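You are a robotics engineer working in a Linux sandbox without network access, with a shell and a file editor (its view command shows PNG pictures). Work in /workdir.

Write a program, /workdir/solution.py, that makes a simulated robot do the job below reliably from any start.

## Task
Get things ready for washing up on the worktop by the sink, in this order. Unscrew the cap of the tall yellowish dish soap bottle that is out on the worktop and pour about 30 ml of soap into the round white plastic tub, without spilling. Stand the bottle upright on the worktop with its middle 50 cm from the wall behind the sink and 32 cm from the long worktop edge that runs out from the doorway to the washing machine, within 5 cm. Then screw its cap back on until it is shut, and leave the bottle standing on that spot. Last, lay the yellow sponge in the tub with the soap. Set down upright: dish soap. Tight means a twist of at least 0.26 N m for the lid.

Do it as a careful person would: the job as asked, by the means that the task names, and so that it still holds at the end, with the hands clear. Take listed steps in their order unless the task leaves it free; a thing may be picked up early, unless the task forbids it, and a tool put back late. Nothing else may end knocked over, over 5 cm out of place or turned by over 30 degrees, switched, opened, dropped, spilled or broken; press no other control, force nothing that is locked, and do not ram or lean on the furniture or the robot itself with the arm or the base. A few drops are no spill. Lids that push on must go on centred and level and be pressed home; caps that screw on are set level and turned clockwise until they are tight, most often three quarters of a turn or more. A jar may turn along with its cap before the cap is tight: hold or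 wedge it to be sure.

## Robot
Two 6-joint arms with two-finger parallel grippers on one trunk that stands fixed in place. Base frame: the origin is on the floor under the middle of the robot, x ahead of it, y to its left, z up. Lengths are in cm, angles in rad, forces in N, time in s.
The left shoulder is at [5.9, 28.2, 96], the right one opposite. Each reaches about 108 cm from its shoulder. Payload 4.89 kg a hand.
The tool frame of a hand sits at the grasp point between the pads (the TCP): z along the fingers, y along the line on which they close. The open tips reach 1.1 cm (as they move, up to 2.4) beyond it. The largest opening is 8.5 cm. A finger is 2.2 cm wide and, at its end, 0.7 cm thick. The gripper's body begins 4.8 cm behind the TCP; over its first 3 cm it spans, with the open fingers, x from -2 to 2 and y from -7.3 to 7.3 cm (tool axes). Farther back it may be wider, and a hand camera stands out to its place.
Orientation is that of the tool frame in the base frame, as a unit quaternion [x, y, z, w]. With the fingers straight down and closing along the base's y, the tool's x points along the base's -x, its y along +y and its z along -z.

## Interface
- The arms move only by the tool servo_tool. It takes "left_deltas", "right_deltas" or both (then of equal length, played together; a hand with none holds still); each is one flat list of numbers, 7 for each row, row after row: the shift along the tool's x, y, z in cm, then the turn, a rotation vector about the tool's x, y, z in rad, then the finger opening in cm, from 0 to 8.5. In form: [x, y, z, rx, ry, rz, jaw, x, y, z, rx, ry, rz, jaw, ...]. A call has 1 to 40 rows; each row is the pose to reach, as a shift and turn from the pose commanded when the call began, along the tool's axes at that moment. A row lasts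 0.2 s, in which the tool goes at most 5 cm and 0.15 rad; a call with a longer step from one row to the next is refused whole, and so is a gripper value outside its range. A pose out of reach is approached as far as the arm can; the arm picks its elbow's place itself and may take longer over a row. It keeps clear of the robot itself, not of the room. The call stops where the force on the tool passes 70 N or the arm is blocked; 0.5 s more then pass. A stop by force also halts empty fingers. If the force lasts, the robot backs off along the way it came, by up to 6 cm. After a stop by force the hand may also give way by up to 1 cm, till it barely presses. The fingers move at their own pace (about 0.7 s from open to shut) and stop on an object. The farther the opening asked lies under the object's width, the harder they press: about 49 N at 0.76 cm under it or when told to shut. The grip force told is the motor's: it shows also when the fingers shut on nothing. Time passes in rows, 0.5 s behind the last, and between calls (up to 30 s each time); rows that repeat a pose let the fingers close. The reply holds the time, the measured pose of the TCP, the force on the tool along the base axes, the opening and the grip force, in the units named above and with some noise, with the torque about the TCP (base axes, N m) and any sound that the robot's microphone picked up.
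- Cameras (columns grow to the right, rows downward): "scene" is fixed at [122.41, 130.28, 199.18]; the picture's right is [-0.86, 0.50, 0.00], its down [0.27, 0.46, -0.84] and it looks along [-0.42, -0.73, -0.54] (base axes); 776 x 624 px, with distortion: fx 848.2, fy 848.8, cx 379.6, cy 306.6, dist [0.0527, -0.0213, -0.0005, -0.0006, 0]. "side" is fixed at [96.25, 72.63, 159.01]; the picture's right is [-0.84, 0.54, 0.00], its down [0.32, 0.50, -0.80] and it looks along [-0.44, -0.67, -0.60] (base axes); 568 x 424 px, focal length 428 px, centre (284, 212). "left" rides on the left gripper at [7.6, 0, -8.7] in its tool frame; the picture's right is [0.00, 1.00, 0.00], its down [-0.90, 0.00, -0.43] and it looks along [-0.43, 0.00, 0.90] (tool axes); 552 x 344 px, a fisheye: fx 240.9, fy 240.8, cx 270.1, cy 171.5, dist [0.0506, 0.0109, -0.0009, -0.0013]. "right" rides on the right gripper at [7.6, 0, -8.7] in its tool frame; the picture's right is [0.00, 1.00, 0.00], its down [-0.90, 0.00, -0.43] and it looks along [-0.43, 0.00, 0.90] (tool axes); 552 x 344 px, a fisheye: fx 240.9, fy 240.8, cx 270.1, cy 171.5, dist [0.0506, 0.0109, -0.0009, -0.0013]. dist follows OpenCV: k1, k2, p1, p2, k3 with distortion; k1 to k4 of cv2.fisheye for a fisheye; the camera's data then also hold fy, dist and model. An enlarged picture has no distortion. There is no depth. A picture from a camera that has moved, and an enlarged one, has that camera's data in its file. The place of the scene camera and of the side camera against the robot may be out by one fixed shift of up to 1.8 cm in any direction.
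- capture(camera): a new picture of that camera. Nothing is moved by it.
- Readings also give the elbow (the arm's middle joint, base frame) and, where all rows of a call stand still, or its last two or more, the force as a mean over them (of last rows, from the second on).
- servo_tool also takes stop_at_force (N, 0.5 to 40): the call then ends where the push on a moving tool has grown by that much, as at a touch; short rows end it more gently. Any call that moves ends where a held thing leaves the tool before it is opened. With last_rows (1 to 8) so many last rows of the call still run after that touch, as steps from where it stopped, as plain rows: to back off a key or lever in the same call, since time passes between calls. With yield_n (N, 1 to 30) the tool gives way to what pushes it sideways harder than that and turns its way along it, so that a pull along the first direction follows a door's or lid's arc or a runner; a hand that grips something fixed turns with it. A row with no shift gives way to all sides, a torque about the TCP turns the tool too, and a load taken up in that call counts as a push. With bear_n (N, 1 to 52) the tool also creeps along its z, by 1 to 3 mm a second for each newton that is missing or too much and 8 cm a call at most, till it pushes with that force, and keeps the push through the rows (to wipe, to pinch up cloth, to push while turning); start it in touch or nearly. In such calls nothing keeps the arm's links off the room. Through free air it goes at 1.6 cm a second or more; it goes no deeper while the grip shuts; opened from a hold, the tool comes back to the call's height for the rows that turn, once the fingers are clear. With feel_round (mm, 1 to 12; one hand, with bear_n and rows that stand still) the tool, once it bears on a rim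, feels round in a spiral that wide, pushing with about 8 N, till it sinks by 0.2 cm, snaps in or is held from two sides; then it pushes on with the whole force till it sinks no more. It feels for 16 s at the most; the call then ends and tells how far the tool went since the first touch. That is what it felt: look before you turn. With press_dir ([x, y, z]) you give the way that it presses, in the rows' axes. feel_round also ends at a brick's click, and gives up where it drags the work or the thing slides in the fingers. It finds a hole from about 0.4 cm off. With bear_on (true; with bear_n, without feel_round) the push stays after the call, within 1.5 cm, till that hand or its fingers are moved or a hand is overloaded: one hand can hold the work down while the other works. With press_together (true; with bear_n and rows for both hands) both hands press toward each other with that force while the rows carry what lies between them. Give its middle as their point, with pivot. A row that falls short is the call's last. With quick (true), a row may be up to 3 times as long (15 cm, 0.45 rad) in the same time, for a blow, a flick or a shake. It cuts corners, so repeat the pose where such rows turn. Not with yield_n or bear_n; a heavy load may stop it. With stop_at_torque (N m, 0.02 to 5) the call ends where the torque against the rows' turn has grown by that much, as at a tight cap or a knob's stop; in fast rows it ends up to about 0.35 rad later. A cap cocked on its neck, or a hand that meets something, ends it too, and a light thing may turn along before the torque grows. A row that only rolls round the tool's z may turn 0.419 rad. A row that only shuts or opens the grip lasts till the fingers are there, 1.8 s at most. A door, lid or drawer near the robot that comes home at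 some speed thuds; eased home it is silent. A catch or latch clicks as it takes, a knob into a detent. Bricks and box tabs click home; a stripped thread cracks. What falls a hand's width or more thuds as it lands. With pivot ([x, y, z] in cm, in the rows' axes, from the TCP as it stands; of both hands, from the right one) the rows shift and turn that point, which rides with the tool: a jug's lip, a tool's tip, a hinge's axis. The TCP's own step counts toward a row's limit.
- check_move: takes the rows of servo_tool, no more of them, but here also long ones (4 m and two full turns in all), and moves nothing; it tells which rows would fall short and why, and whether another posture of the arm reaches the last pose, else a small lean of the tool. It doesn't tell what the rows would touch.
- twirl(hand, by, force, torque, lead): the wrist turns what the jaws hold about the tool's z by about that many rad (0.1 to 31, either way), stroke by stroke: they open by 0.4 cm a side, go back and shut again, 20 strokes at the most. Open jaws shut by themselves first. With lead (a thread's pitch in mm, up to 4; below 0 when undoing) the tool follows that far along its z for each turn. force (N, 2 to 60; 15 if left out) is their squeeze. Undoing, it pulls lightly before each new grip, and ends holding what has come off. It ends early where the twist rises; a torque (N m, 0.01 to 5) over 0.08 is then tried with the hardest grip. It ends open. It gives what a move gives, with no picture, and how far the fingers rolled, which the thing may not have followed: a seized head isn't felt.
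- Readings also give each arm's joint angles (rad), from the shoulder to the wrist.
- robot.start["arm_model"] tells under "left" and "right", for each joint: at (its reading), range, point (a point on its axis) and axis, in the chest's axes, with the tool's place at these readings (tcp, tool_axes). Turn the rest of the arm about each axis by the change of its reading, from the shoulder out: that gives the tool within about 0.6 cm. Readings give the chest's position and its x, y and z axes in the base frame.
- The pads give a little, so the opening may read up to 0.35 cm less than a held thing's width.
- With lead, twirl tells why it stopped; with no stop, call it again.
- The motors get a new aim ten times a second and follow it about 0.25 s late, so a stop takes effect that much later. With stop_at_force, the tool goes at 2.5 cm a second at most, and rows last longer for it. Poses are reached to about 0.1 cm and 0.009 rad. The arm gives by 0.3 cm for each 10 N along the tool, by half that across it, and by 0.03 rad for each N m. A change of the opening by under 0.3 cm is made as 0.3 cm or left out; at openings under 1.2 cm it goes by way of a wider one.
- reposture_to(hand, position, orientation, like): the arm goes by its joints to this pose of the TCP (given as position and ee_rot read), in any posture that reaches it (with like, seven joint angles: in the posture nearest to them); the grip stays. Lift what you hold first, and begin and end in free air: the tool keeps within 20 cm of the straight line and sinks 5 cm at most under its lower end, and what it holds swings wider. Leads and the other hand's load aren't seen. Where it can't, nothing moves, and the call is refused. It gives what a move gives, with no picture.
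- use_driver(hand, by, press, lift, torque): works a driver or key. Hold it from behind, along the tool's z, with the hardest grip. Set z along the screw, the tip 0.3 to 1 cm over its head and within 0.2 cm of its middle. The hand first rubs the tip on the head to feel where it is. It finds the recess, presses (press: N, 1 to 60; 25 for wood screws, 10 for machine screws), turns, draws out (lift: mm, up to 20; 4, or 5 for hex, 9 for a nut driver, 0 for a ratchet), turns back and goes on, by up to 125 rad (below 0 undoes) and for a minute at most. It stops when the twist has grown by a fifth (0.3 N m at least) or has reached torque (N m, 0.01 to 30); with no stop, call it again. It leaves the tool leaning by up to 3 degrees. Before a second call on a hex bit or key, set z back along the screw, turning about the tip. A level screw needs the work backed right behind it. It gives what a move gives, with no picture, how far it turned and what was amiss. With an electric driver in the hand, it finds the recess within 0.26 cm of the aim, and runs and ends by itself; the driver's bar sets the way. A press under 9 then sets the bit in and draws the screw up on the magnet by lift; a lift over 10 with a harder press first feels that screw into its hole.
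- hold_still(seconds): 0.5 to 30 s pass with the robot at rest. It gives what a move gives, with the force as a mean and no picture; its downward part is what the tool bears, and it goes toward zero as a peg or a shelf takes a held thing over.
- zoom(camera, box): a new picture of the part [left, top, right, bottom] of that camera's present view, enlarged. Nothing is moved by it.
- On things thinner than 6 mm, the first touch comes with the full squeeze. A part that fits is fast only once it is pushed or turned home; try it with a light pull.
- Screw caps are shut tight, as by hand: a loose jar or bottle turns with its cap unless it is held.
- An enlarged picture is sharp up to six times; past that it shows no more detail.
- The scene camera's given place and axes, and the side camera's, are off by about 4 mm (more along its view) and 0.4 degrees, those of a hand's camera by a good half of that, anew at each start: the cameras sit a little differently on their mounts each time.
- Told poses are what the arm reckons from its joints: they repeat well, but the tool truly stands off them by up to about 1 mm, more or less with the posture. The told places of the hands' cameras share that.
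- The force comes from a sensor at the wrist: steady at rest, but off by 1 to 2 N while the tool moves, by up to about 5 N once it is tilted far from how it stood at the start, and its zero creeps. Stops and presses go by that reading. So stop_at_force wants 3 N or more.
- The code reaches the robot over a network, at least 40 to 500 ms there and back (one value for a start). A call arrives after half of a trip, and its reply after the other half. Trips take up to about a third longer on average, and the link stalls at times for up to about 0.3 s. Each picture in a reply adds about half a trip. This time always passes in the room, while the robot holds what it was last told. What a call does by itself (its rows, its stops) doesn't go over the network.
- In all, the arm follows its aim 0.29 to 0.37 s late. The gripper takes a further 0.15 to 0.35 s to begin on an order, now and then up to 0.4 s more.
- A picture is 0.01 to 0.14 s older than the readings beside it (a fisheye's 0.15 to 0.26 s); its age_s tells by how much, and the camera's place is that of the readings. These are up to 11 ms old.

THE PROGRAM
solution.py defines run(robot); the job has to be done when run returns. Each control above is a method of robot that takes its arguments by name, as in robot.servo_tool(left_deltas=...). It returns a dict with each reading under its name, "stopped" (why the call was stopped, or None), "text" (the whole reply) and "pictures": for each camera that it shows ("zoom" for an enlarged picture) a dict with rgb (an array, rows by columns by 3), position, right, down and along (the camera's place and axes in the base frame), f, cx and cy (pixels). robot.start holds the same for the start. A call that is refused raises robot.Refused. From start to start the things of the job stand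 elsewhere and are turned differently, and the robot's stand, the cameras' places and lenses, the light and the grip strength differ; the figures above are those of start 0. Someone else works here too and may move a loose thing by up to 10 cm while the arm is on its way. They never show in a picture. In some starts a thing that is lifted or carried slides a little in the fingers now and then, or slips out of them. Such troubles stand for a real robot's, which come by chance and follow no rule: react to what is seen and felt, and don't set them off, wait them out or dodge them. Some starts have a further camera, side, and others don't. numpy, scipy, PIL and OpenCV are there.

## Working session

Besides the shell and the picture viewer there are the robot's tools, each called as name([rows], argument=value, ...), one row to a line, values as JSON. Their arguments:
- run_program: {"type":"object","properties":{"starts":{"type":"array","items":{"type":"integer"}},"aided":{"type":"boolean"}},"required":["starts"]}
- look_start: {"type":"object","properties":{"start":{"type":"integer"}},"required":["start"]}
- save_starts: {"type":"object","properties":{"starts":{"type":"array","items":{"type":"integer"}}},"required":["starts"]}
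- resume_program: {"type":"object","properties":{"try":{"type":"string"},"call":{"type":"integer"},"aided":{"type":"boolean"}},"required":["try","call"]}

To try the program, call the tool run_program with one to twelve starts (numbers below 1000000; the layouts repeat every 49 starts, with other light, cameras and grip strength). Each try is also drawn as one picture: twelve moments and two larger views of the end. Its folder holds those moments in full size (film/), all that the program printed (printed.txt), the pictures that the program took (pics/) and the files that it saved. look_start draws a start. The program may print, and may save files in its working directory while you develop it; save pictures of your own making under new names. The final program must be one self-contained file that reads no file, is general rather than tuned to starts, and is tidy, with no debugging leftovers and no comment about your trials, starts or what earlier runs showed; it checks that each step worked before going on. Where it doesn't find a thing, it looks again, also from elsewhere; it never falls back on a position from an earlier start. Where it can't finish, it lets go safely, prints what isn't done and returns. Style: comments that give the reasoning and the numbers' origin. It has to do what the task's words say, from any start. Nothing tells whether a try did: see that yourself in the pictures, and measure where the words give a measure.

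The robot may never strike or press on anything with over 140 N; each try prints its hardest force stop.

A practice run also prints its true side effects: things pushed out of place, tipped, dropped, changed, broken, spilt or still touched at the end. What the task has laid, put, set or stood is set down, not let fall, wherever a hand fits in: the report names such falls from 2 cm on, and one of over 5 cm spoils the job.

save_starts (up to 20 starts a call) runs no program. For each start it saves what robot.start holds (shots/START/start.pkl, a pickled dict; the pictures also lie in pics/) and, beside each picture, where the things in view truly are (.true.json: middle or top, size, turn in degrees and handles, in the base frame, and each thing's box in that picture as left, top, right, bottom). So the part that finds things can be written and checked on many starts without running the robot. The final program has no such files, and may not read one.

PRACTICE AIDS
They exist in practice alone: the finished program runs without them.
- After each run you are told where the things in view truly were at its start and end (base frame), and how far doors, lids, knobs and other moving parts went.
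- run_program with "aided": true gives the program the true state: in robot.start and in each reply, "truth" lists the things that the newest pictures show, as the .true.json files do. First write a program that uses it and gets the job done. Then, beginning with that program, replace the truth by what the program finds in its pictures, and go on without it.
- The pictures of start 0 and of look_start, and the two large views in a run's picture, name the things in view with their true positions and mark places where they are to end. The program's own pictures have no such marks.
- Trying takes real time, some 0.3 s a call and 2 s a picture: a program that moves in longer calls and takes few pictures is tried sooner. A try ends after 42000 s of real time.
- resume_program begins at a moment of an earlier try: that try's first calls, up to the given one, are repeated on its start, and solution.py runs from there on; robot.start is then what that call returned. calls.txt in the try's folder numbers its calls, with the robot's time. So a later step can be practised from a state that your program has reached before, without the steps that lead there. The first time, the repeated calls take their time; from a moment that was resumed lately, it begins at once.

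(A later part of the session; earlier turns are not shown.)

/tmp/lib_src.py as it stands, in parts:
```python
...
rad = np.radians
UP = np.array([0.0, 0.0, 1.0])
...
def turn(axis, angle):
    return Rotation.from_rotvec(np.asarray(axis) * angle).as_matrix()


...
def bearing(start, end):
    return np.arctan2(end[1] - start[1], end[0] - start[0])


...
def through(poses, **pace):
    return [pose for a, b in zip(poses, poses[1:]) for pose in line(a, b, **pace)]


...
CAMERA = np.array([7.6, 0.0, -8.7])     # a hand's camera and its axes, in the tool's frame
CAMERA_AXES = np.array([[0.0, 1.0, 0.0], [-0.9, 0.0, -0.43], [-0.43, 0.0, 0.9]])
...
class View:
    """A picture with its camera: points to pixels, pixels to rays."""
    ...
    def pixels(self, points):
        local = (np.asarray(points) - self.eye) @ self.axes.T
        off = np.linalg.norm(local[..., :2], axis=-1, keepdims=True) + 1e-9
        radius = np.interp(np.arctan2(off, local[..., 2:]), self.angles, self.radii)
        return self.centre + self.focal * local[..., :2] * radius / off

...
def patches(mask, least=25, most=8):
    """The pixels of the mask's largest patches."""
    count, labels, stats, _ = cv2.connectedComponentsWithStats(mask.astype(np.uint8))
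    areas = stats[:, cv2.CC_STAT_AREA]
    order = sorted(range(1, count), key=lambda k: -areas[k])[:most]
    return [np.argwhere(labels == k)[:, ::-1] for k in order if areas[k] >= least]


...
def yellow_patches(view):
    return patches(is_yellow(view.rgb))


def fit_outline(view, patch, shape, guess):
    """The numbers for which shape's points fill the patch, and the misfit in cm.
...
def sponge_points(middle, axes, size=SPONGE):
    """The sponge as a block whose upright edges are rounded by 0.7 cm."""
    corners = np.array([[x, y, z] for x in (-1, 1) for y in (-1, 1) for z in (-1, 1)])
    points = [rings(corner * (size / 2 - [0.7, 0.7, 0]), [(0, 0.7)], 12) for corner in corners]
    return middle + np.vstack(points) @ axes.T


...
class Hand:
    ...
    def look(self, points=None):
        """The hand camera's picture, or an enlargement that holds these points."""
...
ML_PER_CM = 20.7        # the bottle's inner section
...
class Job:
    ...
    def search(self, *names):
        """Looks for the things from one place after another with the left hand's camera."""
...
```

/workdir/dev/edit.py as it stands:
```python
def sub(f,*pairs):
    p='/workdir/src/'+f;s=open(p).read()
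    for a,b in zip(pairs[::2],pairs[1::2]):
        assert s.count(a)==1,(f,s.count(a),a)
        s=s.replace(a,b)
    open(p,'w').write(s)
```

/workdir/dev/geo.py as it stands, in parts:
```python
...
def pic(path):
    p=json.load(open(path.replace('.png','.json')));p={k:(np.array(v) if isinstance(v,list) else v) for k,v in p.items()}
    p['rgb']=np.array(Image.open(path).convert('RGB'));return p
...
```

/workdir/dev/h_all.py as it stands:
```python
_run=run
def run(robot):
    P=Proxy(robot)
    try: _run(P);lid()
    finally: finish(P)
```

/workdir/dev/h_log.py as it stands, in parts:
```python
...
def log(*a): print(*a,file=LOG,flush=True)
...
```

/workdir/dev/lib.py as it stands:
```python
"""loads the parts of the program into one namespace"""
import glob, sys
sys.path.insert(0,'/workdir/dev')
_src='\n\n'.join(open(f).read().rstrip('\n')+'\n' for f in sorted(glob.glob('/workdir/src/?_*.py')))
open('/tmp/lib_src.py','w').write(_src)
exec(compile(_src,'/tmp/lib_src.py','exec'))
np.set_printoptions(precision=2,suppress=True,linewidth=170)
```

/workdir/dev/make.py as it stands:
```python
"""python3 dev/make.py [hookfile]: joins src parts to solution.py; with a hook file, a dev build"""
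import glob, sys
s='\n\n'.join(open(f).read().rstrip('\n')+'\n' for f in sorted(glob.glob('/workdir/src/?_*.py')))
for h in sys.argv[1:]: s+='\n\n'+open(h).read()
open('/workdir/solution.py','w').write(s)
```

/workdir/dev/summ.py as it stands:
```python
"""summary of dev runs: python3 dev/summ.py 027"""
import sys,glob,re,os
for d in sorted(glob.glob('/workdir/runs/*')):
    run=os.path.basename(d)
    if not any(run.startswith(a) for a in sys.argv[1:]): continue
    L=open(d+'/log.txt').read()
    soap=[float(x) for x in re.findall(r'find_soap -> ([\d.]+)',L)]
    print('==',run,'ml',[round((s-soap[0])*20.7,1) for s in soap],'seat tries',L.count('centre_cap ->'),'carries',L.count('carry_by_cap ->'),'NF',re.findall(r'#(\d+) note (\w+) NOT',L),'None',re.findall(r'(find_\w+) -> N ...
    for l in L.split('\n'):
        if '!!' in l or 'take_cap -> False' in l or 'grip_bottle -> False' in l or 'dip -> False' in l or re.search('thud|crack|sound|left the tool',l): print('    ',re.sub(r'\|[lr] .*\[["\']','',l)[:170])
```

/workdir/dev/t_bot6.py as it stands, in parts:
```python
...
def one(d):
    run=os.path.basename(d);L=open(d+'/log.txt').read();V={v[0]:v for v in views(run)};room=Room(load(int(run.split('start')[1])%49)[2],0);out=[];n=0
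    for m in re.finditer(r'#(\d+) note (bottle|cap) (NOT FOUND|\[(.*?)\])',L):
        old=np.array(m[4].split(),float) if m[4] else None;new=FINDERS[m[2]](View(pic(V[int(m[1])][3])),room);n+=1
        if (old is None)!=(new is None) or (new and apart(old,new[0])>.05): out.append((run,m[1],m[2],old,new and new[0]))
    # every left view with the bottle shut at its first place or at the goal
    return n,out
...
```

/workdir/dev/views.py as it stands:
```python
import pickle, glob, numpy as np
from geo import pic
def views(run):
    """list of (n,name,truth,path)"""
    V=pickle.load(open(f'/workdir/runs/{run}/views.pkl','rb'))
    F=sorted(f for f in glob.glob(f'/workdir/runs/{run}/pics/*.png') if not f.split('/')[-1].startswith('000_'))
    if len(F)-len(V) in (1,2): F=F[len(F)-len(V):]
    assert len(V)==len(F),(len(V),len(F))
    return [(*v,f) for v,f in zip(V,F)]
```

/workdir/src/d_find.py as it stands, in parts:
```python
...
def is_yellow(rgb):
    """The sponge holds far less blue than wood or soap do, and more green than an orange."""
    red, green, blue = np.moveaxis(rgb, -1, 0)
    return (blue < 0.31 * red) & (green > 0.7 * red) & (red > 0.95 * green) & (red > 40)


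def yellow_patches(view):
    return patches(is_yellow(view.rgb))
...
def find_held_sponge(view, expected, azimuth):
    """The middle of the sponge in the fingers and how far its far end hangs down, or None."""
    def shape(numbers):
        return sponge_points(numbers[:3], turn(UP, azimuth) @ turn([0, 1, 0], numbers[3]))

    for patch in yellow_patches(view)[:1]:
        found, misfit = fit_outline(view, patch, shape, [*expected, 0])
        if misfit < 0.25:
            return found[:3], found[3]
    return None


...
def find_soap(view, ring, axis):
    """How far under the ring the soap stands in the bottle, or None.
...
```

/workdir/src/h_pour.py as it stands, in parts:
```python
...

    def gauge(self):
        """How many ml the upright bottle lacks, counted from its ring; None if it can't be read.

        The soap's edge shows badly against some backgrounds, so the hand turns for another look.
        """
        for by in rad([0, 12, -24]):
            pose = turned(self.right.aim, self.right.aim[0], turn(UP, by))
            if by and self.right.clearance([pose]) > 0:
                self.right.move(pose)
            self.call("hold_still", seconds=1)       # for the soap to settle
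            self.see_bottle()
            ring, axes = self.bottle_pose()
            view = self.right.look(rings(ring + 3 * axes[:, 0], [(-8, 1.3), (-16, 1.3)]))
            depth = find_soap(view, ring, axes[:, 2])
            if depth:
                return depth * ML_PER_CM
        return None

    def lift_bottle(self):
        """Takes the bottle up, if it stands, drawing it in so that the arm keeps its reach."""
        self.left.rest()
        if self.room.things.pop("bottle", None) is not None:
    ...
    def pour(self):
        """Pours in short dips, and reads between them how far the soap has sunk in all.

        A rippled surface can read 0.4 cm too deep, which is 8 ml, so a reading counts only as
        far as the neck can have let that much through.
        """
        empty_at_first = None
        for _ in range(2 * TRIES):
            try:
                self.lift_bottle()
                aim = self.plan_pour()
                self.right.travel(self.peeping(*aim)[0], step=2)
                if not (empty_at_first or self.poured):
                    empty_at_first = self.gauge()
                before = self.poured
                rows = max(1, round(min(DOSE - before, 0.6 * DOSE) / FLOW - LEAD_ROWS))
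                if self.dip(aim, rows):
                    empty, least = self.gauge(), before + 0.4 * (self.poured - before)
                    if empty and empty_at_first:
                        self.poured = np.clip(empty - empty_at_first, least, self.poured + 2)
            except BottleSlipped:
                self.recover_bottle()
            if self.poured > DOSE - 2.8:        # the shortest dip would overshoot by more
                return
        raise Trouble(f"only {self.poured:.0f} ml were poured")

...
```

```bash
cd /workdir && cat > dev/t_held.py <<'E'
import sys; sys.path.insert(0,'/workdir/dev')
from lib import *
from geo import pic
p=pic('/workdir/runs/040_start419/pics/182_left.png');V=View(p)
im=cv2.resize(p['rgb'],None,fx=2.5,fy=2.5)
az=4.7316
exp=np.array([54.7,17.6,102.9])
P=yellow_patches(V);print([len(q) for q in P])
m=np.zeros(p['rgb'].shape[:2],np.uint8);m[P[0][:,1],P[0][:,0]]=1
c,_=cv2.findContours(cv2.resize(m,None,fx=2.5,fy=2.5,interpolation=0),cv2.RETR_LIST,1);cv2.drawContours(im,c,-1,(255,0,0),1)
tool=np.linalg.lstsq(CAMERA_AXES,V.axes,rcond=None)[0].T
az=bearing(tool[:,0],[0,0]);print(az)
def shape(n): return sponge_points(n[:3],turn(UP,az)@turn([0,1,0],n[3]))
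f,mis=fit_outline(V,P[0],shape,[*exp,0]);print(f,mis)
for n,col in((f,(0,0,255)),([*exp,0],(0,255,0))):
    cv2.polylines(im,[cv2.convexHull((V.pixels(shape(np.array(n)))*2.5).astype(np.int32))],True,col,1)
cv2.imwrite('/tmp/m.png',im[...,::-1])
E
python3 dev/t_held.py
```

```text
[13401, 50, 40, 25]
-1.5045173566898988
[ 54.94  15.96 103.02   0.22] 0.23852740370192999
```

View /tmp/m.png

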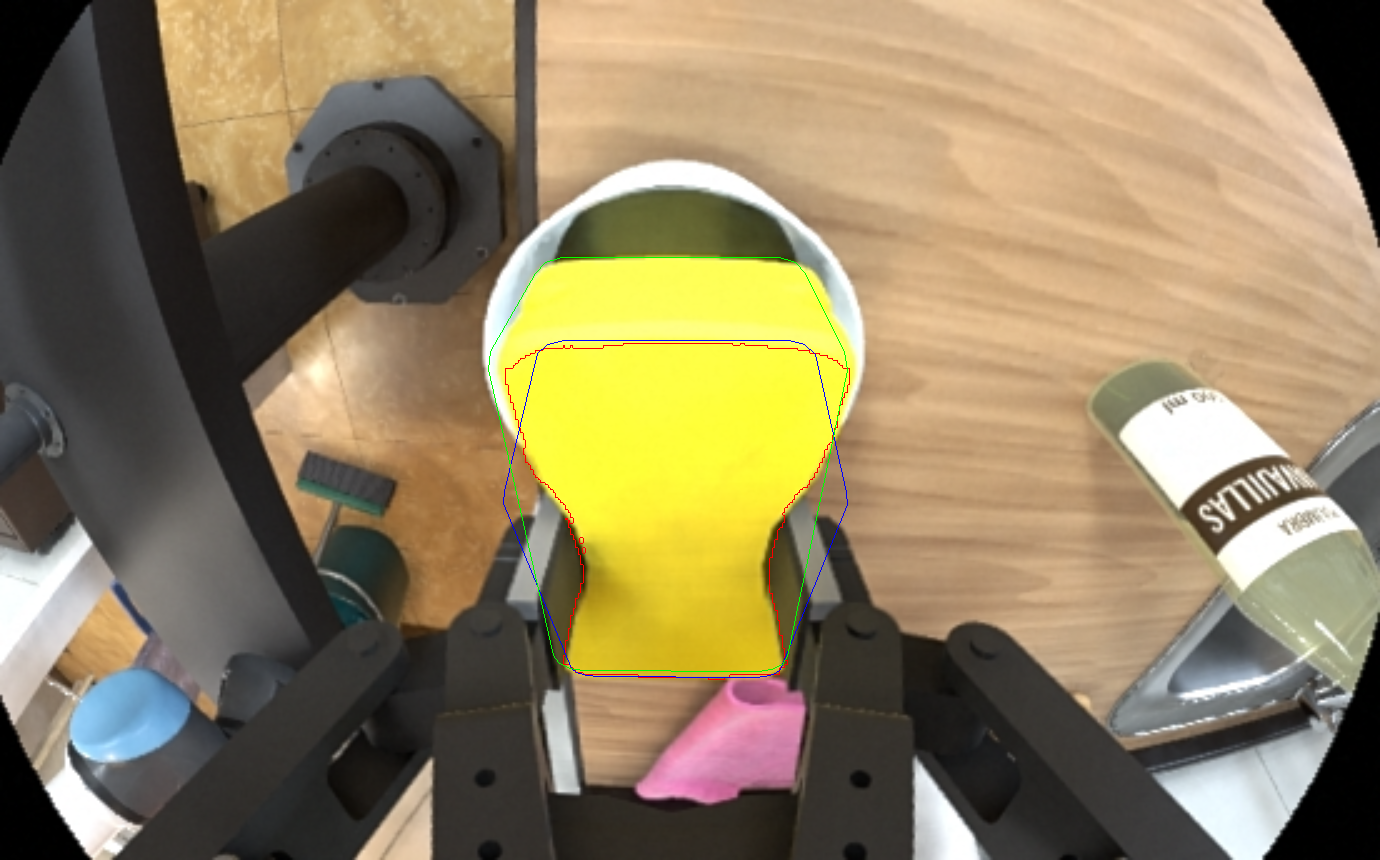

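```bash
cd /workdir && cat > dev/t_held2.py <<'E'
import sys,re,glob,os; sys.path.insert(0,'/workdir/dev')
import lib
from lib import *
from geo import pic
from views import views
p=pic('/workdir/runs/040_start419/pics/182_left.png')
print(p['rgb'][100:140:2,270])
old=lib.is_yellow
def new(rgb):
    red, green, blue = np.moveaxis(rgb, -1, 0)
    most=np.where(green>245,0.55,0.31)
    return (blue < most * red) & (green > 0.7 * red) & (red > 0.95 * green) & (red > 40)
for d in sorted(glob.glob('/workdir/runs/03[89]_*')):
    r=os.path.basename(d);L=open(d+'/log.txt').read()
    m=re.search(r'#(\d+) \S+ hover_over_tub -> None\n\s+find_held_sponge -> \(array\(\[(.*?)\]',L)
    v=[v for v in views(r) if v[0]==int(m[1])+1][0];p=pic(v[3]);V=View(p)
    tool=np.linalg.lstsq(CAMERA_AXES,V.axes,rcond=None)[0].T
    az=bearing(tool[:,0],[0,0]);tcp=V.eye-tool@CAMERA
    exp=tcp+tool@[0,0,1.3]-1*UP-.8*UP
    def shape(n): return sponge_points(n[:3],turn(UP,az)@turn([0,1,0],n[3]))
    out=[]
    for f in(old,new):
        P=patches(f(V.rgb));ft,mis=fit_outline(V,P[0],shape,[*exp,0]);out+=[len(P[0]),((ft[:3]-exp)@turn(UP,az)).round(2),round(ft[3],2),round(mis,3),[len(q) for q in P[1:3]],'|']
    print(r,*out)
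E
python3 dev/t_held2.py
```

```text
[[108 107  47]
 [178 172  56]
 [255 254  90]
 [254 254  86]
 [255 255  88]
 [254 254  86]
 [253 254  85]
 [254 254  88]
 [254 254  87]
 [255 255  90]
 [255 255  90]
 [254 254  89]
 [255 254  91]
 [255 254  93]
 [255 255 117]
 [254 254 129]
 [255 255 130]
 [255 255 118]
 [254 254  78]
 [255 255  68]]
038_start359 17900 [ 0.03  0.11 -0.08] 0.03 0.083 [] | 17900 [ 0.03  0.11 -0.08] 0.03 0.083 [] |
038_start360 17537 [-0.03 -0.16 -0.16] -0.04 0.073 [] | 17537 [-0.03 -0.16 -0.16] -0.04 0.073 [] |
038_start362 18954 [-0.05 -0.01  0.09] 0.01 0.07 [] | 18954 [-0.05 -0.01  0.09] 0.01 0.07 [] |
038_start367 17522 [0.35 0.06 0.06] 0.04 0.068 [] | 17522 [0.35 0.06 0.06] 0.04 0.068 [] |
038_start369 17609 [ 0.27 -0.   -0.06] 0.04 0.079 [448, 153] | 17609 [ 0.27 -0.   -0.06] 0.04 0.079 [448, 153] |
038_start371 17503 [ 0.22 -0.02 -0.08] -0.0 0.079 [] | 17503 [ 0.22 -0.02 -0.08] -0.0 0.079 [] |
038_start373 16862 [ 0.6  -0.07 -0.04] 0.02 0.073 [] | 16862 [ 0.6  -0.07 -0.04] 0.02 0.073 [] |
038_start374 18738 [-0.06  0.03  0.11] 0.01 0.09 [] | 18738 [-0.06  0.03  0.11] 0.01 0.09 [] |
038_start375 18186 [0.03 0.06 0.03] 0.03 0.076 [] | 18186 [0.03 0.06 0.03] 0.03 0.076 [] |
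038_start376 17970 [-0.08  0.05 -0.15] -0.0 0.079 [] | 17970 [-0.08  0.05 -0.15] -0.0 0.079 [] |
038_start377 17900 [-0.11  0.08 -0.14] -0.02 0.083 [] | 17917 [-0.12  0.08 -0.14] -0.02 0.082 [] |
038_start378 18252 [0.18 0.14 0.12] 0.03 0.081 [] | 18252 [0.18 0.14 0.12] 0.03 0.081 [] |
039_start396 17578 [ 0.34 -0.12  0.04] 0.02 0.077 [] | 17578 [ 0.34 -0.12  0.04] 0.02 0.077 [] |
039_start400 17382 [ 0.28 -0.06  0.13] 0.04 0.087 [] | 17382 [ 0.28 -0.06  0.13] 0.04 0.087 [] |
039_start405 17142 [ 0.54 -0.28  0.08] 0.01 0.104 [] | 17142 [ 0.54 -0.28  0.08] 0.01 0.104 [] |
039_start408 18577 [-0.02 -0.17  0.13] 0.03 0.057 [] | 18577 [-0.02 -0.17  0.13] 0.03 0.057 [] |
039_start409 17102 [ 0.18 -0.3   0.07] -0.0 0.039 [] | 17607 [ 0.18 -0.3   0.07] -0.0 0.039 [] |
039_start419 13497 [1.45 0.01 0.14] 0.22 0.246 [96, 70] | 17680 [-0.03  0.01 -0.08] -0.01 0.053 [44, 25] |
039_start420 18199 [ 0.03  0.08 -0.04] 0.05 0.08 [] | 18199 [ 0.03  0.08 -0.04] 0.05 0.08 [] |
039_start421 17739 [ 0.19 -0.27 -0.09] 0.05 0.08 [] | 17739 [ 0.19 -0.27 -0.09] 0.05 0.08 [] |
039_start422 17210 [ 0.32 -0.04  0.05] 0.05 0.105 [] | 17210 [ 0.32 -0.04  0.05] 0.05 0.105 [] |
039_start423 17924 [ 0.05  0.02 -0.07] 0.01 0.078 [] | 17924 [ 0.05  0.02 -0.07] 0.01 0.078 [] |
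039_start429 17130 [ 0.4   0.17 -0.17] 0.04 0.116 [] | 17130 [ 0.4   0.17 -0.17] 0.04 0.116 [] |
039_start452 16795 [ 0.56 -0.25 -0.1 ] 0.04 0.1 [] | 16795 [ 0.56 -0.25 -0.1 ] 0.04 0.1 [] |
```

```bash
cd /workdir && cat > dev/t_held3.py <<'E'
import sys,re,glob,os; sys.path.insert(0,'/workdir/dev')
import lib
from lib import *
from geo import pic
old=lib.is_yellow
def new(rgb):
    red, green, blue = np.moveaxis(rgb, -1, 0)
    most=np.where(green>245,0.55,0.31)
    return (blue < most * red) & (green > 0.7 * red) & (red > 0.95 * green) & (red > 40)
n=0
for f in sorted(glob.glob('/workdir/runs/03[89]_*/pics/*.png'))+sorted(glob.glob('/workdir/shots/*/pics/*.png')):
    rgb=cv2.GaussianBlur(cv2.imread(f)[...,::-1].astype(np.float32),(0,0),.7)+1
    a,b=old(rgb),new(rgb);n+=1
    if (b&~a).sum()>60:
        print(f[9:],(b&~a).sum(),[len(q) for q in patches(a)[:3]],[len(q) for q in patches(b)[:3]])
print(n)
E
python3 dev/t_held3.py
```

```text
runs/039_start409/pics/180_left.png 505 [17102] [17607]
runs/039_start419/pics/000_left.png 94 [555, 259, 200] [555, 553, 124]
runs/039_start419/pics/165_left.png 63 [921, 391, 389] [922, 444, 389]
runs/039_start419/pics/180_zoom.png 6118 [87524] [93642]
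runs/039_start419/pics/181_left.png 4011 [13497, 96, 70] [17680, 44, 25]
runs/039_start419/pics/191_zoom.png 26305 [42105, 56, 55] [68444, 56, 55]
runs/039_start419/pics/193_zoom.png 26476 [29735, 325, 28] [56226, 325, 28]
runs/039_start419/pics/194_left.png 3469 [3325, 164, 136] [7098, 70]
runs/039_start419/pics/208_left.png 62 [1719, 395, 362] [1719, 449, 362]
1332
```

```bash
cd /workdir && cat dev/edit.py && cat > /tmp/e.py <<'E'
import sys; sys.path.insert(0,'/workdir/dev')
from edit import sub
sub('d_find.py','''    """The sponge holds far less blue than wood or soap do, and more green than an orange."""
    red, green, blue = np.moveaxis(rgb, -1, 0)
    return (blue < 0.31 * red) & (green > 0.7 * red) & (red > 0.95 * green) & (red > 40)
''','''    """The sponge holds far less blue than wood or soap do, and more green than an orange.
    Where it is overexposed, only its blue can still grow, so more of that is allowed."""
    red, green, blue = np.moveaxis(rgb, -1, 0)
    return ((blue < np.where(green > 245, 0.55, 0.31) * red)
            & (green > 0.7 * red) & (red > 0.95 * green) & (red > 40))
''','''        if misfit < 0.25:
            return found[:3], found[3]''','''        if misfit < 0.2:
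            return found[:3], found[3]''')
sub('h_pour.py','''    def gauge(self):
        """How many ml the upright bottle lacks, counted from its ring; None if it can't be read.

        The soap's edge shows badly against some backgrounds, so the hand turns for another look.
        """
        for by in rad([0, 12, -24]):''','''    def gauge(self, expected=0):
        """How many ml the upright bottle lacks, counted from its ring; 0 if it can't be read.

        A good reading is true to 3 ml, but ripples or a ring fitted askew put it 8 ml out. So
        it has to agree with what is expected, or with a look against another background.
        """
        readings = []
        for by in rad([0, 12, -24]):''','''            depth = find_soap(view, ring, axes[:, 2])
            if depth:
                return depth * ML_PER_CM
        return None
''','''            depth = find_soap(view, ring, axes[:, 2])
            if depth:
                empty = depth * ML_PER_CM
                if any(abs(empty - other) < 3 for other in (expected, *readings)):
                    return empty
                readings.append(empty)
        return np.median(readings) if readings else 0
''','''        A rippled surface can read 0.4 cm too deep, which is 8 ml, so a reading counts only as
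        far as the neck can have let that much through.
        """
        empty_at_first = None
''','''        A reading counts only as far as the neck can have let that much through.
        """
        empty_at_first = 0
''','''                    empty, least = self.gauge(), before + 0.4 * (self.poured - before)
                    if empty and empty_at_first:
''','''                    empty = self.gauge(expected=empty_at_first + self.poured)
                    if empty and empty_at_first:
                        least = before + 0.4 * (self.poured - before)
''')
E
python3 /tmp/e.py && grep -n "gauge" dev/mock.py dev/mc.py dev/mk.sh; cat dev/mk.sh; sed -n '/def gauge/,/def lift_bottle/p;/def pour/,/standing the bottle/p' src/h_pour.py
```

```text
def sub(f,*pairs):
    p='/workdir/src/'+f;s=open(p).read()
    for a,b in zip(pairs[::2],pairs[1::2]):
        assert s.count(a)==1,(f,s.count(a),a)
        s=s.replace(a,b)
    open(p,'w').write(s)
cd /workdir; export OMP_NUM_THREADS=1; python3 dev/mock.py 0 40 2 $@ > /tmp/m0.txt 2>&1 & python3 dev/mock.py 1 40 2 $@ > /tmp/m1.txt 2>&1; wait; sort -n /tmp/m0.txt /tmp/m1.txt
    def gauge(self, expected=0):
        """How many ml the upright bottle lacks, counted from its ring; 0 if it can't be read.

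        A good reading is true to 3 ml, but ripples or a ring fitted askew put it 8 ml out. So
        it has to agree with what is expected, or with a look against another background.
        """
        readings = []
        for by in rad([0, 12, -24]):
            pose = turned(self.right.aim, self.right.aim[0], turn(UP, by))
            if by and self.right.clearance([pose]) > 0:
                self.right.move(pose)
            self.call("hold_still", seconds=1)       # for the soap to settle
            self.see_bottle()
            ring, axes = self.bottle_pose()
            view = self.right.look(rings(ring + 3 * axes[:, 0], [(-8, 1.3), (-16, 1.3)]))
            depth = find_soap(view, ring, axes[:, 2])
            if depth:
                empty = depth * ML_PER_CM
                if any(abs(empty - other) < 3 for other in (expected, *readings)):
                    return empty
                readings.append(empty)
        return np.median(readings) if readings else 0

    def lift_bottle(self):
    def pour(self):
        """Pours in short dips, and reads between them how far the soap has sunk in all.

        A reading counts only as far as the neck can have let that much through.
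        """
        empty_at_first = 0
        for _ in range(2 * TRIES):
            try:
                self.lift_bottle()
                aim = self.plan_pour()
                self.right.travel(self.peeping(*aim)[0], step=2)
                if not (empty_at_first or self.poured):
                    empty_at_first = self.gauge()
                before = self.poured
                rows = max(1, round(min(DOSE - before, 0.6 * DOSE) / FLOW - LEAD_ROWS))
                if self.dip(aim, rows):
                    empty = self.gauge(expected=empty_at_first + self.poured)
                    if empty and empty_at_first:
                        least = before + 0.4 * (self.poured - before)
                        self.poured = np.clip(empty - empty_at_first, least, self.poured + 2)
            except BottleSlipped:
                self.recover_bottle()
            if self.poured > DOSE - 2.8:        # the shortest dip would overshoot by more
                return
        raise Trouble(f"only {self.poured:.0f} ml were poured")

    # ------------------------------------------------------------ standing the bottle
```

```bash
cd /workdir; timeout 560 bash dev/mk.sh > /tmp/mk.out; grep -cE "Trouble|Error|Stopped" /tmp/mk.out; wc -l /tmp/mk.out; tail -3 /tmp/mk.out | cut -c1-200; python3 dev/make.py dev/h_log.py dev/h_all.py
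```

```text
0
40 /tmp/mk.out
37  [ 48. -45.] b [32. 50.] t [17.4 45.7] 1 -0.0 ['lay_sponge', 'pick_sponge'] 320 11.3 
38  [ 48. -35.] b [32. 50.] t [10.  46.8] 1 -0.0 ['lay_sponge', 'pick_sponge'] 320 10.1 
39  [ 43. -40.] b [32. 50.] t [11.5 36.7] 1 -0.0 ['lay_sponge', 'pick_sponge'] 316 10.9 
```

run_program(starts=[419,421,429,369,490,493,497,501,505,513,520,526])

```text
start 419: the program ran to its end; ended at 433 s after 174 calls; force stops 0; side effects: none; picture: runs/041_start419/film.png
truly, at the start (base frame, cm): dish soap middle [66.5, 59.3, 101.0], turned -138.0 degrees; food tub middle [54.6, 17.5, 93.5], turned -30.0 degrees; sink side worktop top [74.0, 6.0, 90.0], turned 180.0 degrees; sponge middle [65.0, -23.5, 93.0]; lid middle [66.5, 59.3, 111.5], turned -138.0 degrees
truly, at the end (base frame, cm): dish soap middle [79.5, 14.7, 101.0], turned -165.0 degrees; food tub middle [54.4, 17.8, 93.5], turned -31.0 degrees; sink side worktop top [74.0, 6.0, 90.0], turned 180.0 degrees; sponge middle [54.4, 17.8, 92.7]; cleaning cloth middle [63.6, -21.9, 90.7], its own corners [[73.4, -10.5, 90.4], [71.1, -16.2, 90.8], [61.7, -32.4, 90.2], [72.0, -31.3, 90.3]], 60% lying open
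truly, parts that move: coffee mill crank turns from 0 (shut) to 360 (open) degrees: -0 at the start, -0 to -0 on the way, -0 at the end; coffee mill drawer slides from 0 (shut) to 75 (open) mm: -0 at the start, -0 to -0 on the way, -0 at the end; citrus press lever turns from 0 (shut) to 76 (open) degrees: -0 at the start, -0 to -0 on the way, -0 at the end; bread grater crank turns from 0 (shut) to 360 (open) degrees: -0 at the start, -0 to -0 on the way, -0 at the end; spray trigger turns from 0 (shut) to 20 (open) degrees: -0 at the start, -0 to -0 on the way, -0 at the end
Done, with 29 ml poured.

start 421: the program ran to its end; ended at 505 s after 184 calls; force stops 0; side effects: none; picture: runs/041_start421/film.png
truly, at the start (base frame, cm): dish soap middle [72.6, 31.8, 101.0], turned -21.0 degrees; food tub middle [63.9, 4.0, 93.5], turned -4.0 degrees; sink side worktop top [79.0, 1.0, 90.0], turned 180.0 degrees; sponge middle [70.0, -28.5, 93.0]; lid middle [72.6, 31.8, 111.5], turned -21.0 degrees
truly, at the end (base frame, cm): dish soap middle [85.5, 10.4, 101.0], turned 27.0 degrees; food tub middle [63.9, 4.6, 93.5], turned -5.0 degrees; sink side worktop top [79.0, 1.0, 90.0], turned 180.0 degrees; sponge middle [64.0, 4.6, 92.6]; cleaning cloth middle [68.3, -27.0, 90.7], its own corners [[78.4, -15.7, 90.4], [75.9, -21.4, 90.8], [66.4, -37.4, 90.2], [76.6, -36.4, 90.3]], 61% lying open
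truly, parts that move: coffee mill crank turns from 0 (shut) to 360 (open) degrees: -0 at the start, -0 to -0 on the way, -0 at the end; citrus press lever turns from 0 (shut) to 76 (open) degrees: -0 at the start, -0 to -0 on the way, -0 at the end; coffee mill drawer slides from 0 (shut) to 75 (open) mm: -0 at the start, -0 to -0 on the way, -0 at the end; bread grater crank turns from 0 (shut) to 360 (open) degrees: -0 at the start, -0 to -0 on the way, -0 at the end; spray trigger turns from 0 (shut) to 20 (open) degrees: -0 at the start, -0 to -0 on the way, -0 at the end
Done, with 31 ml poured.

start 429: the program ran to its end; ended at 529 s after 185 calls; force stops 0; side effects: none; picture: runs/041_start429/film.png
truly, at the start (base frame, cm): dish soap middle [73.8, 20.4, 101.0], turned -52.0 degrees; food tub middle [65.4, 0.7, 93.5], turned -118.0 degrees; sink side worktop top [74.0, -4.0, 90.0], turned 180.0 degrees; sponge middle [65.0, -33.5, 93.0]; cleaning cloth middle [63.5, -31.9, 90.7], its own corners [[73.4, -20.7, 90.4], [71.1, -26.3, 90.8], [61.7, -42.4, 90.2], [71.9, -41.3, 90.3]], 60% lying open; lid middle [73.8, 20.4, 111.5], turned -52.0 degrees
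truly, at the end (base frame, cm): dish soap middle [80.4, 4.6, 101.0], turned 22.0 degrees; food tub middle [64.9, 1.3, 93.5], turned -119.0 degrees; sink side worktop top [74.0, -4.0, 90.0], turned 180.0 degrees; sponge middle [64.9, 1.3, 92.7]; cleaning cloth middle [63.7, -32.0, 90.7], its own corners [[73.5, -20.5, 90.4], [71.2, -26.3, 90.8], [61.8, -42.4, 90.2], [72.1, -41.3, 90.3]], 60% lying open
truly, parts that move: coffee mill crank turns from 0 (shut) to 360 (open) degrees: -0 at the start, -0 to -0 on the way, -0 at the end; citrus press lever turns from 0 (shut) to 76 (open) degrees: -0 at the start, -0 to -0 on the way, -0 at the end; coffee mill drawer slides from 0 (shut) to 75 (open) mm: -0 at the start, -0 to -0 on the way, -0 at the end; spray trigger turns from 0 (shut) to 20 (open) degrees: -0 at the start, -0 to -0 on the way, -0 at the end
Done, with 29 ml poured.

start 369: the program ran to its end; ended at 403 s after 159 calls; force stops 0; side effects: none; picture: runs/041_start369/film.png
truly, at the start (base frame, cm): dish soap middle [58.3, 27.0, 101.0], turned -99.0 degrees; food tub middle [71.6, 5.1, 93.5], turned -2.0 degrees; sink side worktop top [79.0, 1.0, 90.0], turned -180.0 degrees; sponge middle [70.0, -28.5, 93.0]; lid middle [58.3, 27.0, 111.5], turned -99.0 degrees
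truly, at the end (base frame, cm): dish soap middle [84.4, 10.7, 101.0], turned -149.0 degrees; food tub middle [71.0, 5.7, 93.5], turned -1.0 degrees; sink side worktop top [79.0, 1.0, 90.0], turned -180.0 degrees; sponge middle [71.0, 5.7, 92.6]; cleaning cloth middle [68.5, -26.9, 90.7], its own corners [[78.4, -15.6, 90.4], [76.0, -21.2, 90.8], [66.7, -37.3, 90.2], [76.8, -36.3, 90.3]], 60% lying open
truly, parts that move: coffee mill drawer slides from 0 (shut) to 75 (open) mm: -0 at the start, -0 to -0 on the way, -0 at the end; coffee mill crank turns from 0 (shut) to 360 (open) degrees: -0 at the start, -0 to -0 on the way, -0 at the end; citrus press lever turns from 0 (shut) to 76 (open) degrees: -0 at the start, -0 to -0 on the way, -0 at the end; spray trigger turns from 0 (shut) to 20 (open) degrees: -0 at the start, -0 to -0 on the way, -0 at the end
Done, with 30 ml poured.

start 490: the program ran to its end; ended at 473 s after 184 calls; force stops 0; side effects: none; picture: runs/041_start490/film.png
truly, at the start (base frame, cm): dish soap middle [76.7, 33.0, 101.0], turned -43.0 degrees; food tub middle [64.0, 3.6, 93.5], turned -30.0 degrees; sink side worktop top [74.0, 6.0, 90.0], turned 180.0 degrees; sponge middle [65.0, -23.5, 93.0]
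truly, at the end (base frame, cm): dish soap middle [80.1, 14.9, 101.0], turned 13.0 degrees; food tub middle [63.9, 4.1, 93.5], turned -30.0 degrees; sink side worktop top [74.0, 6.0, 90.0], turned 180.0 degrees; sponge middle [63.9, 4.1, 92.6]; cleaning cloth middle [63.5, -21.9, 90.7], its own corners [[73.4, -10.6, 90.4], [71.1, -16.2, 90.8], [61.7, -32.4, 90.2], [71.9, -31.3, 90.3]], 60% lying open
truly, parts that move: coffee mill crank turns from 0 (shut) to 360 (open) degrees: -0 at the start, -0 to -0 on the way, -0 at the end; citrus press lever turns from 0 (shut) to 76 (open) degrees: -0 at the start, -0 to -0 on the way, -0 at the end; coffee mill drawer slides from 0 (shut) to 75 (open) mm: -0 at the start, -0 to -0 on the way, -0 at the end; bread grater crank turns from 0 (shut) to 360 (open) degrees: -0 at the start, -0 to -0 on the way, -0 at the end; spray trigger turns from 0 (shut) to 20 (open) degrees: -0 at the start, -0 to -0 on the way, -0 at the end
Done, with 31 ml poured.

start 493: the program ran to its end; ended at 392 s after 174 calls; force stops 0; side effects: none; picture: runs/041_start493/film.png
truly, at the start (base frame, cm): dish soap middle [74.9, 35.1, 101.0], turned 78.0 degrees; food tub middle [59.8, 0.5, 93.5], turned 111.0 degrees; sink side worktop top [74.0, 6.0, 90.0], turned 180.0 degrees; sponge middle [65.0, -23.5, 93.0]; lid middle [74.9, 35.1, 111.5], turned 78.0 degrees
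truly, at the end (base frame, cm): dish soap middle [80.2, 15.4, 101.0], turned 14.0 degrees; food tub middle [59.8, 0.9, 93.5], turned 112.0 degrees; sink side worktop top [74.0, 6.0, 90.0], turned 180.0 degrees; sponge middle [59.8, 0.9, 92.7]; cleaning cloth middle [63.5, -21.9, 90.7], its own corners [[73.4, -10.6, 90.4], [71.0, -16.2, 90.8], [61.7, -32.4, 90.2], [71.9, -31.3, 90.3]], 60% lying open
truly, parts that move: coffee mill crank turns from 0 (shut) to 360 (open) degrees: -0 at the start, -0 to -0 on the way, -0 at the end; citrus press lever turns from 0 (shut) to 76 (open) degrees: -0 at the start, -0 to -0 on the way, -0 at the end; coffee mill drawer slides from 0 (shut) to 75 (open) mm: -0 at the start, -0 to -0 on the way, -0 at the end; bread grater crank turns from 0 (shut) to 360 (open) degrees: -0 at the start, -0 to -0 on the way, -0 at the end; spray trigger turns from 0 (shut) to 20 (open) degrees: -0 at the start, -0 to -0 on the way, -0 at the end
Done, with 27 ml poured.

start 497: the program ran to its end; ended at 466 s after 178 calls; force stops 0; side effects: none; picture: runs/041_start497/film.png
truly, at the start (base frame, cm): dish soap middle [69.4, 30.7, 101.0], turned 106.0 degrees; food tub middle [54.4, 0.7, 93.5], turned 6.0 degrees; sink side worktop top [69.0, 1.0, 90.0], turned 180.0 degrees; sponge middle [60.0, -28.5, 93.0]; lid middle [69.4, 30.7, 111.5], turned 106.0 degrees
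truly, at the end (base frame, cm): dish soap middle [75.0, 10.0, 101.0], turned 28.0 degrees; food tub middle [54.3, 1.0, 93.5], turned 6.0 degrees; sink side worktop top [69.0, 1.0, 90.0], turned 180.0 degrees; sponge middle [54.3, 1.0, 92.6]; cleaning cloth middle [58.5, -26.9, 90.7], its own corners [[68.4, -15.6, 90.4], [66.1, -21.2, 90.8], [56.7, -37.4, 90.2], [66.9, -36.3, 90.3]], 60% lying open; full kitchen roll middle [74.2, -30.5, 100.7], turned 180.0 degrees; lid middle [75.0, 10.0, 111.6], turned 50.0 degrees
truly, parts that move: coffee mill crank turns from 0 (shut) to 360 (open) degrees: -0 at the start, -0 to -0 on the way, -0 at the end; citrus press lever turns from 0 (shut) to 76 (open) degrees: -0 at the start, -0 to -0 on the way, -0 at the end; coffee mill drawer slides from 0 (shut) to 75 (open) mm: -0 at the start, -0 to -0 on the way, -0 at the end; bread grater crank turns from 0 (shut) to 360 (open) degrees: -0 at the start, -0 to -0 on the way, -0 at the end; spray trigger turns from 0 (shut) to 20 (open) degrees: -0 at the start, -0 to -0 on the way, -0 at the end
Done, with 29 ml poured.

start 501: the program ran to its end; ended at 531 s after 194 calls; force stops 0; side effects: none; picture: runs/041_start501/film.png
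truly, at the start (base frame, cm): dish soap middle [76.6, 35.1, 101.0], turned 59.0 degrees; food tub middle [94.1, 9.9, 93.5], turned -41.0 degrees; sink side worktop top [74.0, 6.0, 90.0], turned -180.0 degrees; sponge middle [65.0, -23.5, 93.0]; lid middle [76.6, 35.1, 111.5], turned 59.0 degrees; cleaning cloth middle [63.5, -21.9, 90.7], its own corners [[73.4, -10.6, 90.4], [71.1, -16.3, 90.8], [61.8, -32.3, 90.2], [71.9, -31.3, 90.3]], 60% lying open
truly, at the end (base frame, cm): dish soap middle [79.3, 15.3, 101.0], turned 21.0 degrees; food tub middle [94.0, 10.3, 93.5], turned -40.0 degrees; sink side worktop top [74.0, 6.0, 90.0], turned -180.0 degrees; sponge middle [93.9, 10.4, 93.6]; cleaning cloth middle [63.5, -22.0, 90.7], its own corners [[73.4, -10.6, 90.4], [71.1, -16.3, 90.8], [61.7, -32.3, 90.2], [71.9, -31.4, 90.3]], 60% lying open
truly, parts that move: coffee mill crank turns from 0 (shut) to 360 (open) degrees: -0 at the start, -0 to -0 on the way, -0 at the end; citrus press lever turns from 0 (shut) to 76 (open) degrees: -0 at the start, -0 to -0 on the way, -0 at the end; coffee mill drawer slides from 0 (shut) to 75 (open) mm: -0 at the start, -0 to -0 on the way, -0 at the end; bread grater crank turns from 0 (shut) to 360 (open) degrees: -0 at the start, -0 to -0 on the way, -0 at the end; spray trigger turns from 0 (shut) to 20 (open) degrees: -0 at the start, -0 to -0 on the way, -0 at the end
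Done, with 32 ml poured.

start 505: the program ran to its end; ended at 386 s after 160 calls; force stops 0; side effects: none; picture: runs/041_start505/film.png
truly, at the start (base frame, cm): dish soap middle [51.1, 41.5, 101.0], turned 54.0 degrees; food tub middle [77.2, -9.4, 93.5], turned 178.0 degrees; sink side worktop top [69.0, 1.0, 90.0], turned 180.0 degrees; sponge middle [60.0, -28.5, 93.0]; lid middle [51.1, 41.5, 111.5], turned 54.0 degrees; cleaning cloth middle [58.5, -26.9, 90.7], its own corners [[68.4, -15.7, 90.4], [66.1, -21.3, 90.8], [56.7, -37.4, 90.2], [66.9, -36.3, 90.3]], 60% lying open
truly, at the end (base frame, cm): dish soap middle [75.0, 9.9, 101.0], turned 18.0 degrees; food tub middle [76.7, -9.0, 93.5], turned 180.0 degrees; sink side worktop top [69.0, 1.0, 90.0], turned 180.0 degrees; sponge middle [76.7, -9.0, 93.2]; cleaning cloth middle [58.5, -26.9, 90.7], its own corners [[68.4, -15.6, 90.4], [66.1, -21.2, 90.8], [56.7, -37.4, 90.2], [66.9, -36.3, 90.3]], 60% lying open; full kitchen roll middle [74.2, -30.5, 100.7], turned 180.0 degrees; lid middle [75.0, 9.9, 111.6], turned 59.0 degrees
truly, parts that move: coffee mill crank turns from 0 (shut) to 360 (open) degrees: -0 at the start, -0 to -0 on the way, -0 at the end; coffee mill drawer slides from 0 (shut) to 75 (open) mm: -0 at the start, -0 to -0 on the way, -0 at the end; bread grater crank turns from 0 (shut) to 360 (open) degrees: -0 at the start, -0 to -0 on the way, -0 at the end; spray trigger turns from 0 (shut) to 20 (open) degrees: -0 at the start, -0 to -0 on the way, -0 at the end; citrus press lever turns from 0 (shut) to 76 (open) degrees: -0 at the start, -0 to -0 on the way, -0 at the end
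Done, with 29 ml poured.

start 513: the program ran to its end; ended at 447 s after 177 calls; force stops 0; side effects: none; picture: runs/041_start513/film.png
truly, at the start (base frame, cm): dish soap middle [63.0, 29.4, 101.0], turned -22.0 degrees; food tub middle [85.2, -22.9, 93.5], turned 1.0 degrees; sink side worktop top [64.0, -9.0, 90.0], turned -180.0 degrees; sponge middle [55.0, -38.5, 93.0]; lid middle [63.0, 29.4, 111.5], turned -22.0 degrees
truly, at the end (base frame, cm): dish soap middle [69.7, -0.3, 101.0], turned 29.0 degrees; food tub middle [84.9, -22.0, 93.5], turned 0.0 degrees; sink side worktop top [64.0, -9.0, 90.0], turned -180.0 degrees; sponge middle [84.9, -22.0, 93.4]; lid middle [69.7, -0.3, 111.6], turned 40.0 degrees
truly, parts that move: coffee mill crank turns from 0 (shut) to 360 (open) degrees: -0 at the start, -0 to -0 on the way, -0 at the end; citrus press lever turns from 0 (shut) to 76 (open) degrees: -0 at the start, -0 to -0 on the way, -0 at the end; coffee mill drawer slides from 0 (shut) to 75 (open) mm: -0 at the start, -0 to -0 on the way, -0 at the end; bread grater crank turns from 0 (shut) to 360 (open) degrees: -0 at the start, -0 to -0 on the way, -0 at the end; spray trigger turns from 0 (shut) to 20 (open) degrees: -0 at the start, -0 to -0 on the way, -0 at the end
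Done, with 31 ml poured.

start 520: the program ran to its end; ended at 421 s after 174 calls; force stops 0; side effects: none; picture: runs/041_start520/film.png
truly, at the start (base frame, cm): dish soap middle [76.1, 48.7, 101.0], turned 116.0 degrees; food tub middle [70.9, -6.4, 93.5], turned -110.0 degrees; sink side worktop top [79.0, -4.0, 90.0], turned 180.0 degrees; sponge middle [70.0, -33.5, 93.0]
truly, at the end (base frame, cm): dish soap middle [84.8, 5.2, 101.0], turned 18.0 degrees; food tub middle [70.9, -6.2, 93.5], turned -111.0 degrees; sink side worktop top [79.0, -4.0, 90.0], turned 180.0 degrees; sponge middle [70.9, -6.2, 92.7]; cleaning cloth middle [68.4, -32.0, 90.7], its own corners [[78.4, -20.6, 90.4], [76.0, -26.4, 90.8], [66.6, -42.4, 90.2], [76.8, -41.4, 90.3]], 60% lying open
truly, parts that move: coffee mill crank turns from 0 (shut) to 360 (open) degrees: -0 at the start, -0 to -0 on the way, -0 at the end; coffee mill drawer slides from 0 (shut) to 75 (open) mm: -0 at the start, -0 to -0 on the way, -0 at the end; citrus press lever turns from 0 (shut) to 76 (open) degrees: -0 at the start, -0 to -0 on the way, -0 at the end; bread grater crank turns from 0 (shut) to 360 (open) degrees: -0 at the start, -0 to -0 on the way, -0 at the end; spray trigger turns from 0 (shut) to 20 (open) degrees: -0 at the start, -0 to -0 on the way, -0 at the end
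Done, with 28 ml poured.

start 526: the program ran to its end; ended at 404 s after 160 calls; force stops 0; side effects: none; picture: runs/041_start526/film.png
truly, at the start (base frame, cm): dish soap middle [62.9, 30.9, 101.0], turned -143.0 degrees; food tub middle [60.9, 12.4, 93.5], turned -116.0 degrees; sink side worktop top [69.0, 1.0, 90.0], turned -180.0 degrees; sponge middle [60.0, -28.5, 93.0]; lid middle [62.9, 30.9, 111.5], turned -143.0 degrees
truly, at the end (base frame, cm): dish soap middle [74.9, 10.0, 101.0], turned -164.0 degrees; food tub middle [60.7, 12.8, 93.5], turned -116.0 degrees; sink side worktop top [69.0, 1.0, 90.0], turned -180.0 degrees; sponge middle [60.7, 12.8, 92.6]; cleaning cloth middle [58.5, -26.9, 90.7], its own corners [[68.4, -15.5, 90.4], [66.0, -21.2, 90.8], [56.7, -37.3, 90.2], [66.9, -36.3, 90.3]], 60% lying open; full kitchen roll middle [74.2, -30.5, 100.7], turned -180.0 degrees; lid middle [74.9, 10.0, 111.6], turned -133.0 degrees
truly, parts that move: coffee mill crank turns from 0 (shut) to 360 (open) degrees: -0 at the start, -0 to -0 on the way, -0 at the end; citrus press lever turns from 0 (shut) to 76 (open) degrees: -0 at the start, -0 to -0 on the way, -0 at the end; coffee mill drawer slides from 0 (shut) to 75 (open) mm: -0 at the start, -0 to -0 on the way, -0 at the end; bread grater crank turns from 0 (shut) to 360 (open) degrees: -0 at the start, -0 to -0 on the way, -0 at the end; spray trigger turns from 0 (shut) to 20 (open) degrees: -0 at the start, -0 to -0 on the way, -0 at the end
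Done, with 30 ml poured.
```

```bash
cd /workdir; python3 dev/summ.py 041
```

```text
== 041_start369 ml [0.0, 0.4, 17.8, 30.6] seat tries 1 carries 0 NF [] None [] tight ['True'] settle ['True']
== 041_start419 ml [0.0, 0.0, 18.6, 28.6] seat tries 1 carries 1 NF [] None [] tight ['True'] settle ['True']
== 041_start421 ml [0.0, -3.7, -6.2, 20.7, 17.4, 17.0, 25.7] seat tries 1 carries 1 NF [] None [] tight ['True'] settle ['True']
== 041_start429 ml [0.0, -5.4, -2.1, 20.3, 18.6, 23.6, 26.5] seat tries 1 carries 1 NF [] None [] tight ['True'] settle ['True']
== 041_start490 ml [0.0, -0.4, 25.7, 25.3, 34.4, 33.9] seat tries 1 carries 1 NF [('6', 'bottle')] None [] tight ['True'] settle ['True']
== 041_start493 ml [0.0, 0.4, 19.0, 27.7] seat tries 1 carries 1 NF [] None [] tight ['True'] settle ['True']
== 041_start497 ml [0.0, -1.2, 17.8, 25.7, 28.2] seat tries 1 carries 1 NF [] None [] tight ['True'] settle ['True']
== 041_start501 ml [0.0, -0.4, 17.0, 31.5] seat tries 1 carries 1 NF [('190', 'tub')] None [] tight ['True'] settle ['True']
        #66 170.4 stopped in row 5 (right hand): the held thing left the tool; the commanded pose is now the measured one']
     #66 170s lift_bottle !! the bottle slipped out
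== 041_start505 ml [0.0, -0.4, 20.3, 29.0] seat tries 1 carries 0 NF [] None [] tight ['True'] settle ['True']
== 041_start513 ml [0.0, 0.4, 18.2, 31.9] seat tries 1 carries 1 NF [] None [] tight ['True'] settle ['True']
== 041_start520 ml [0.0, 0.4, 18.6, 28.6] seat tries 1 carries 1 NF [] None [] tight ['True'] settle ['True']
== 041_start526 ml [0.0, -0.4, 18.2, 29.8] seat tries 1 carries 0 NF [] None [] tight ['True'] settle ['True']
```

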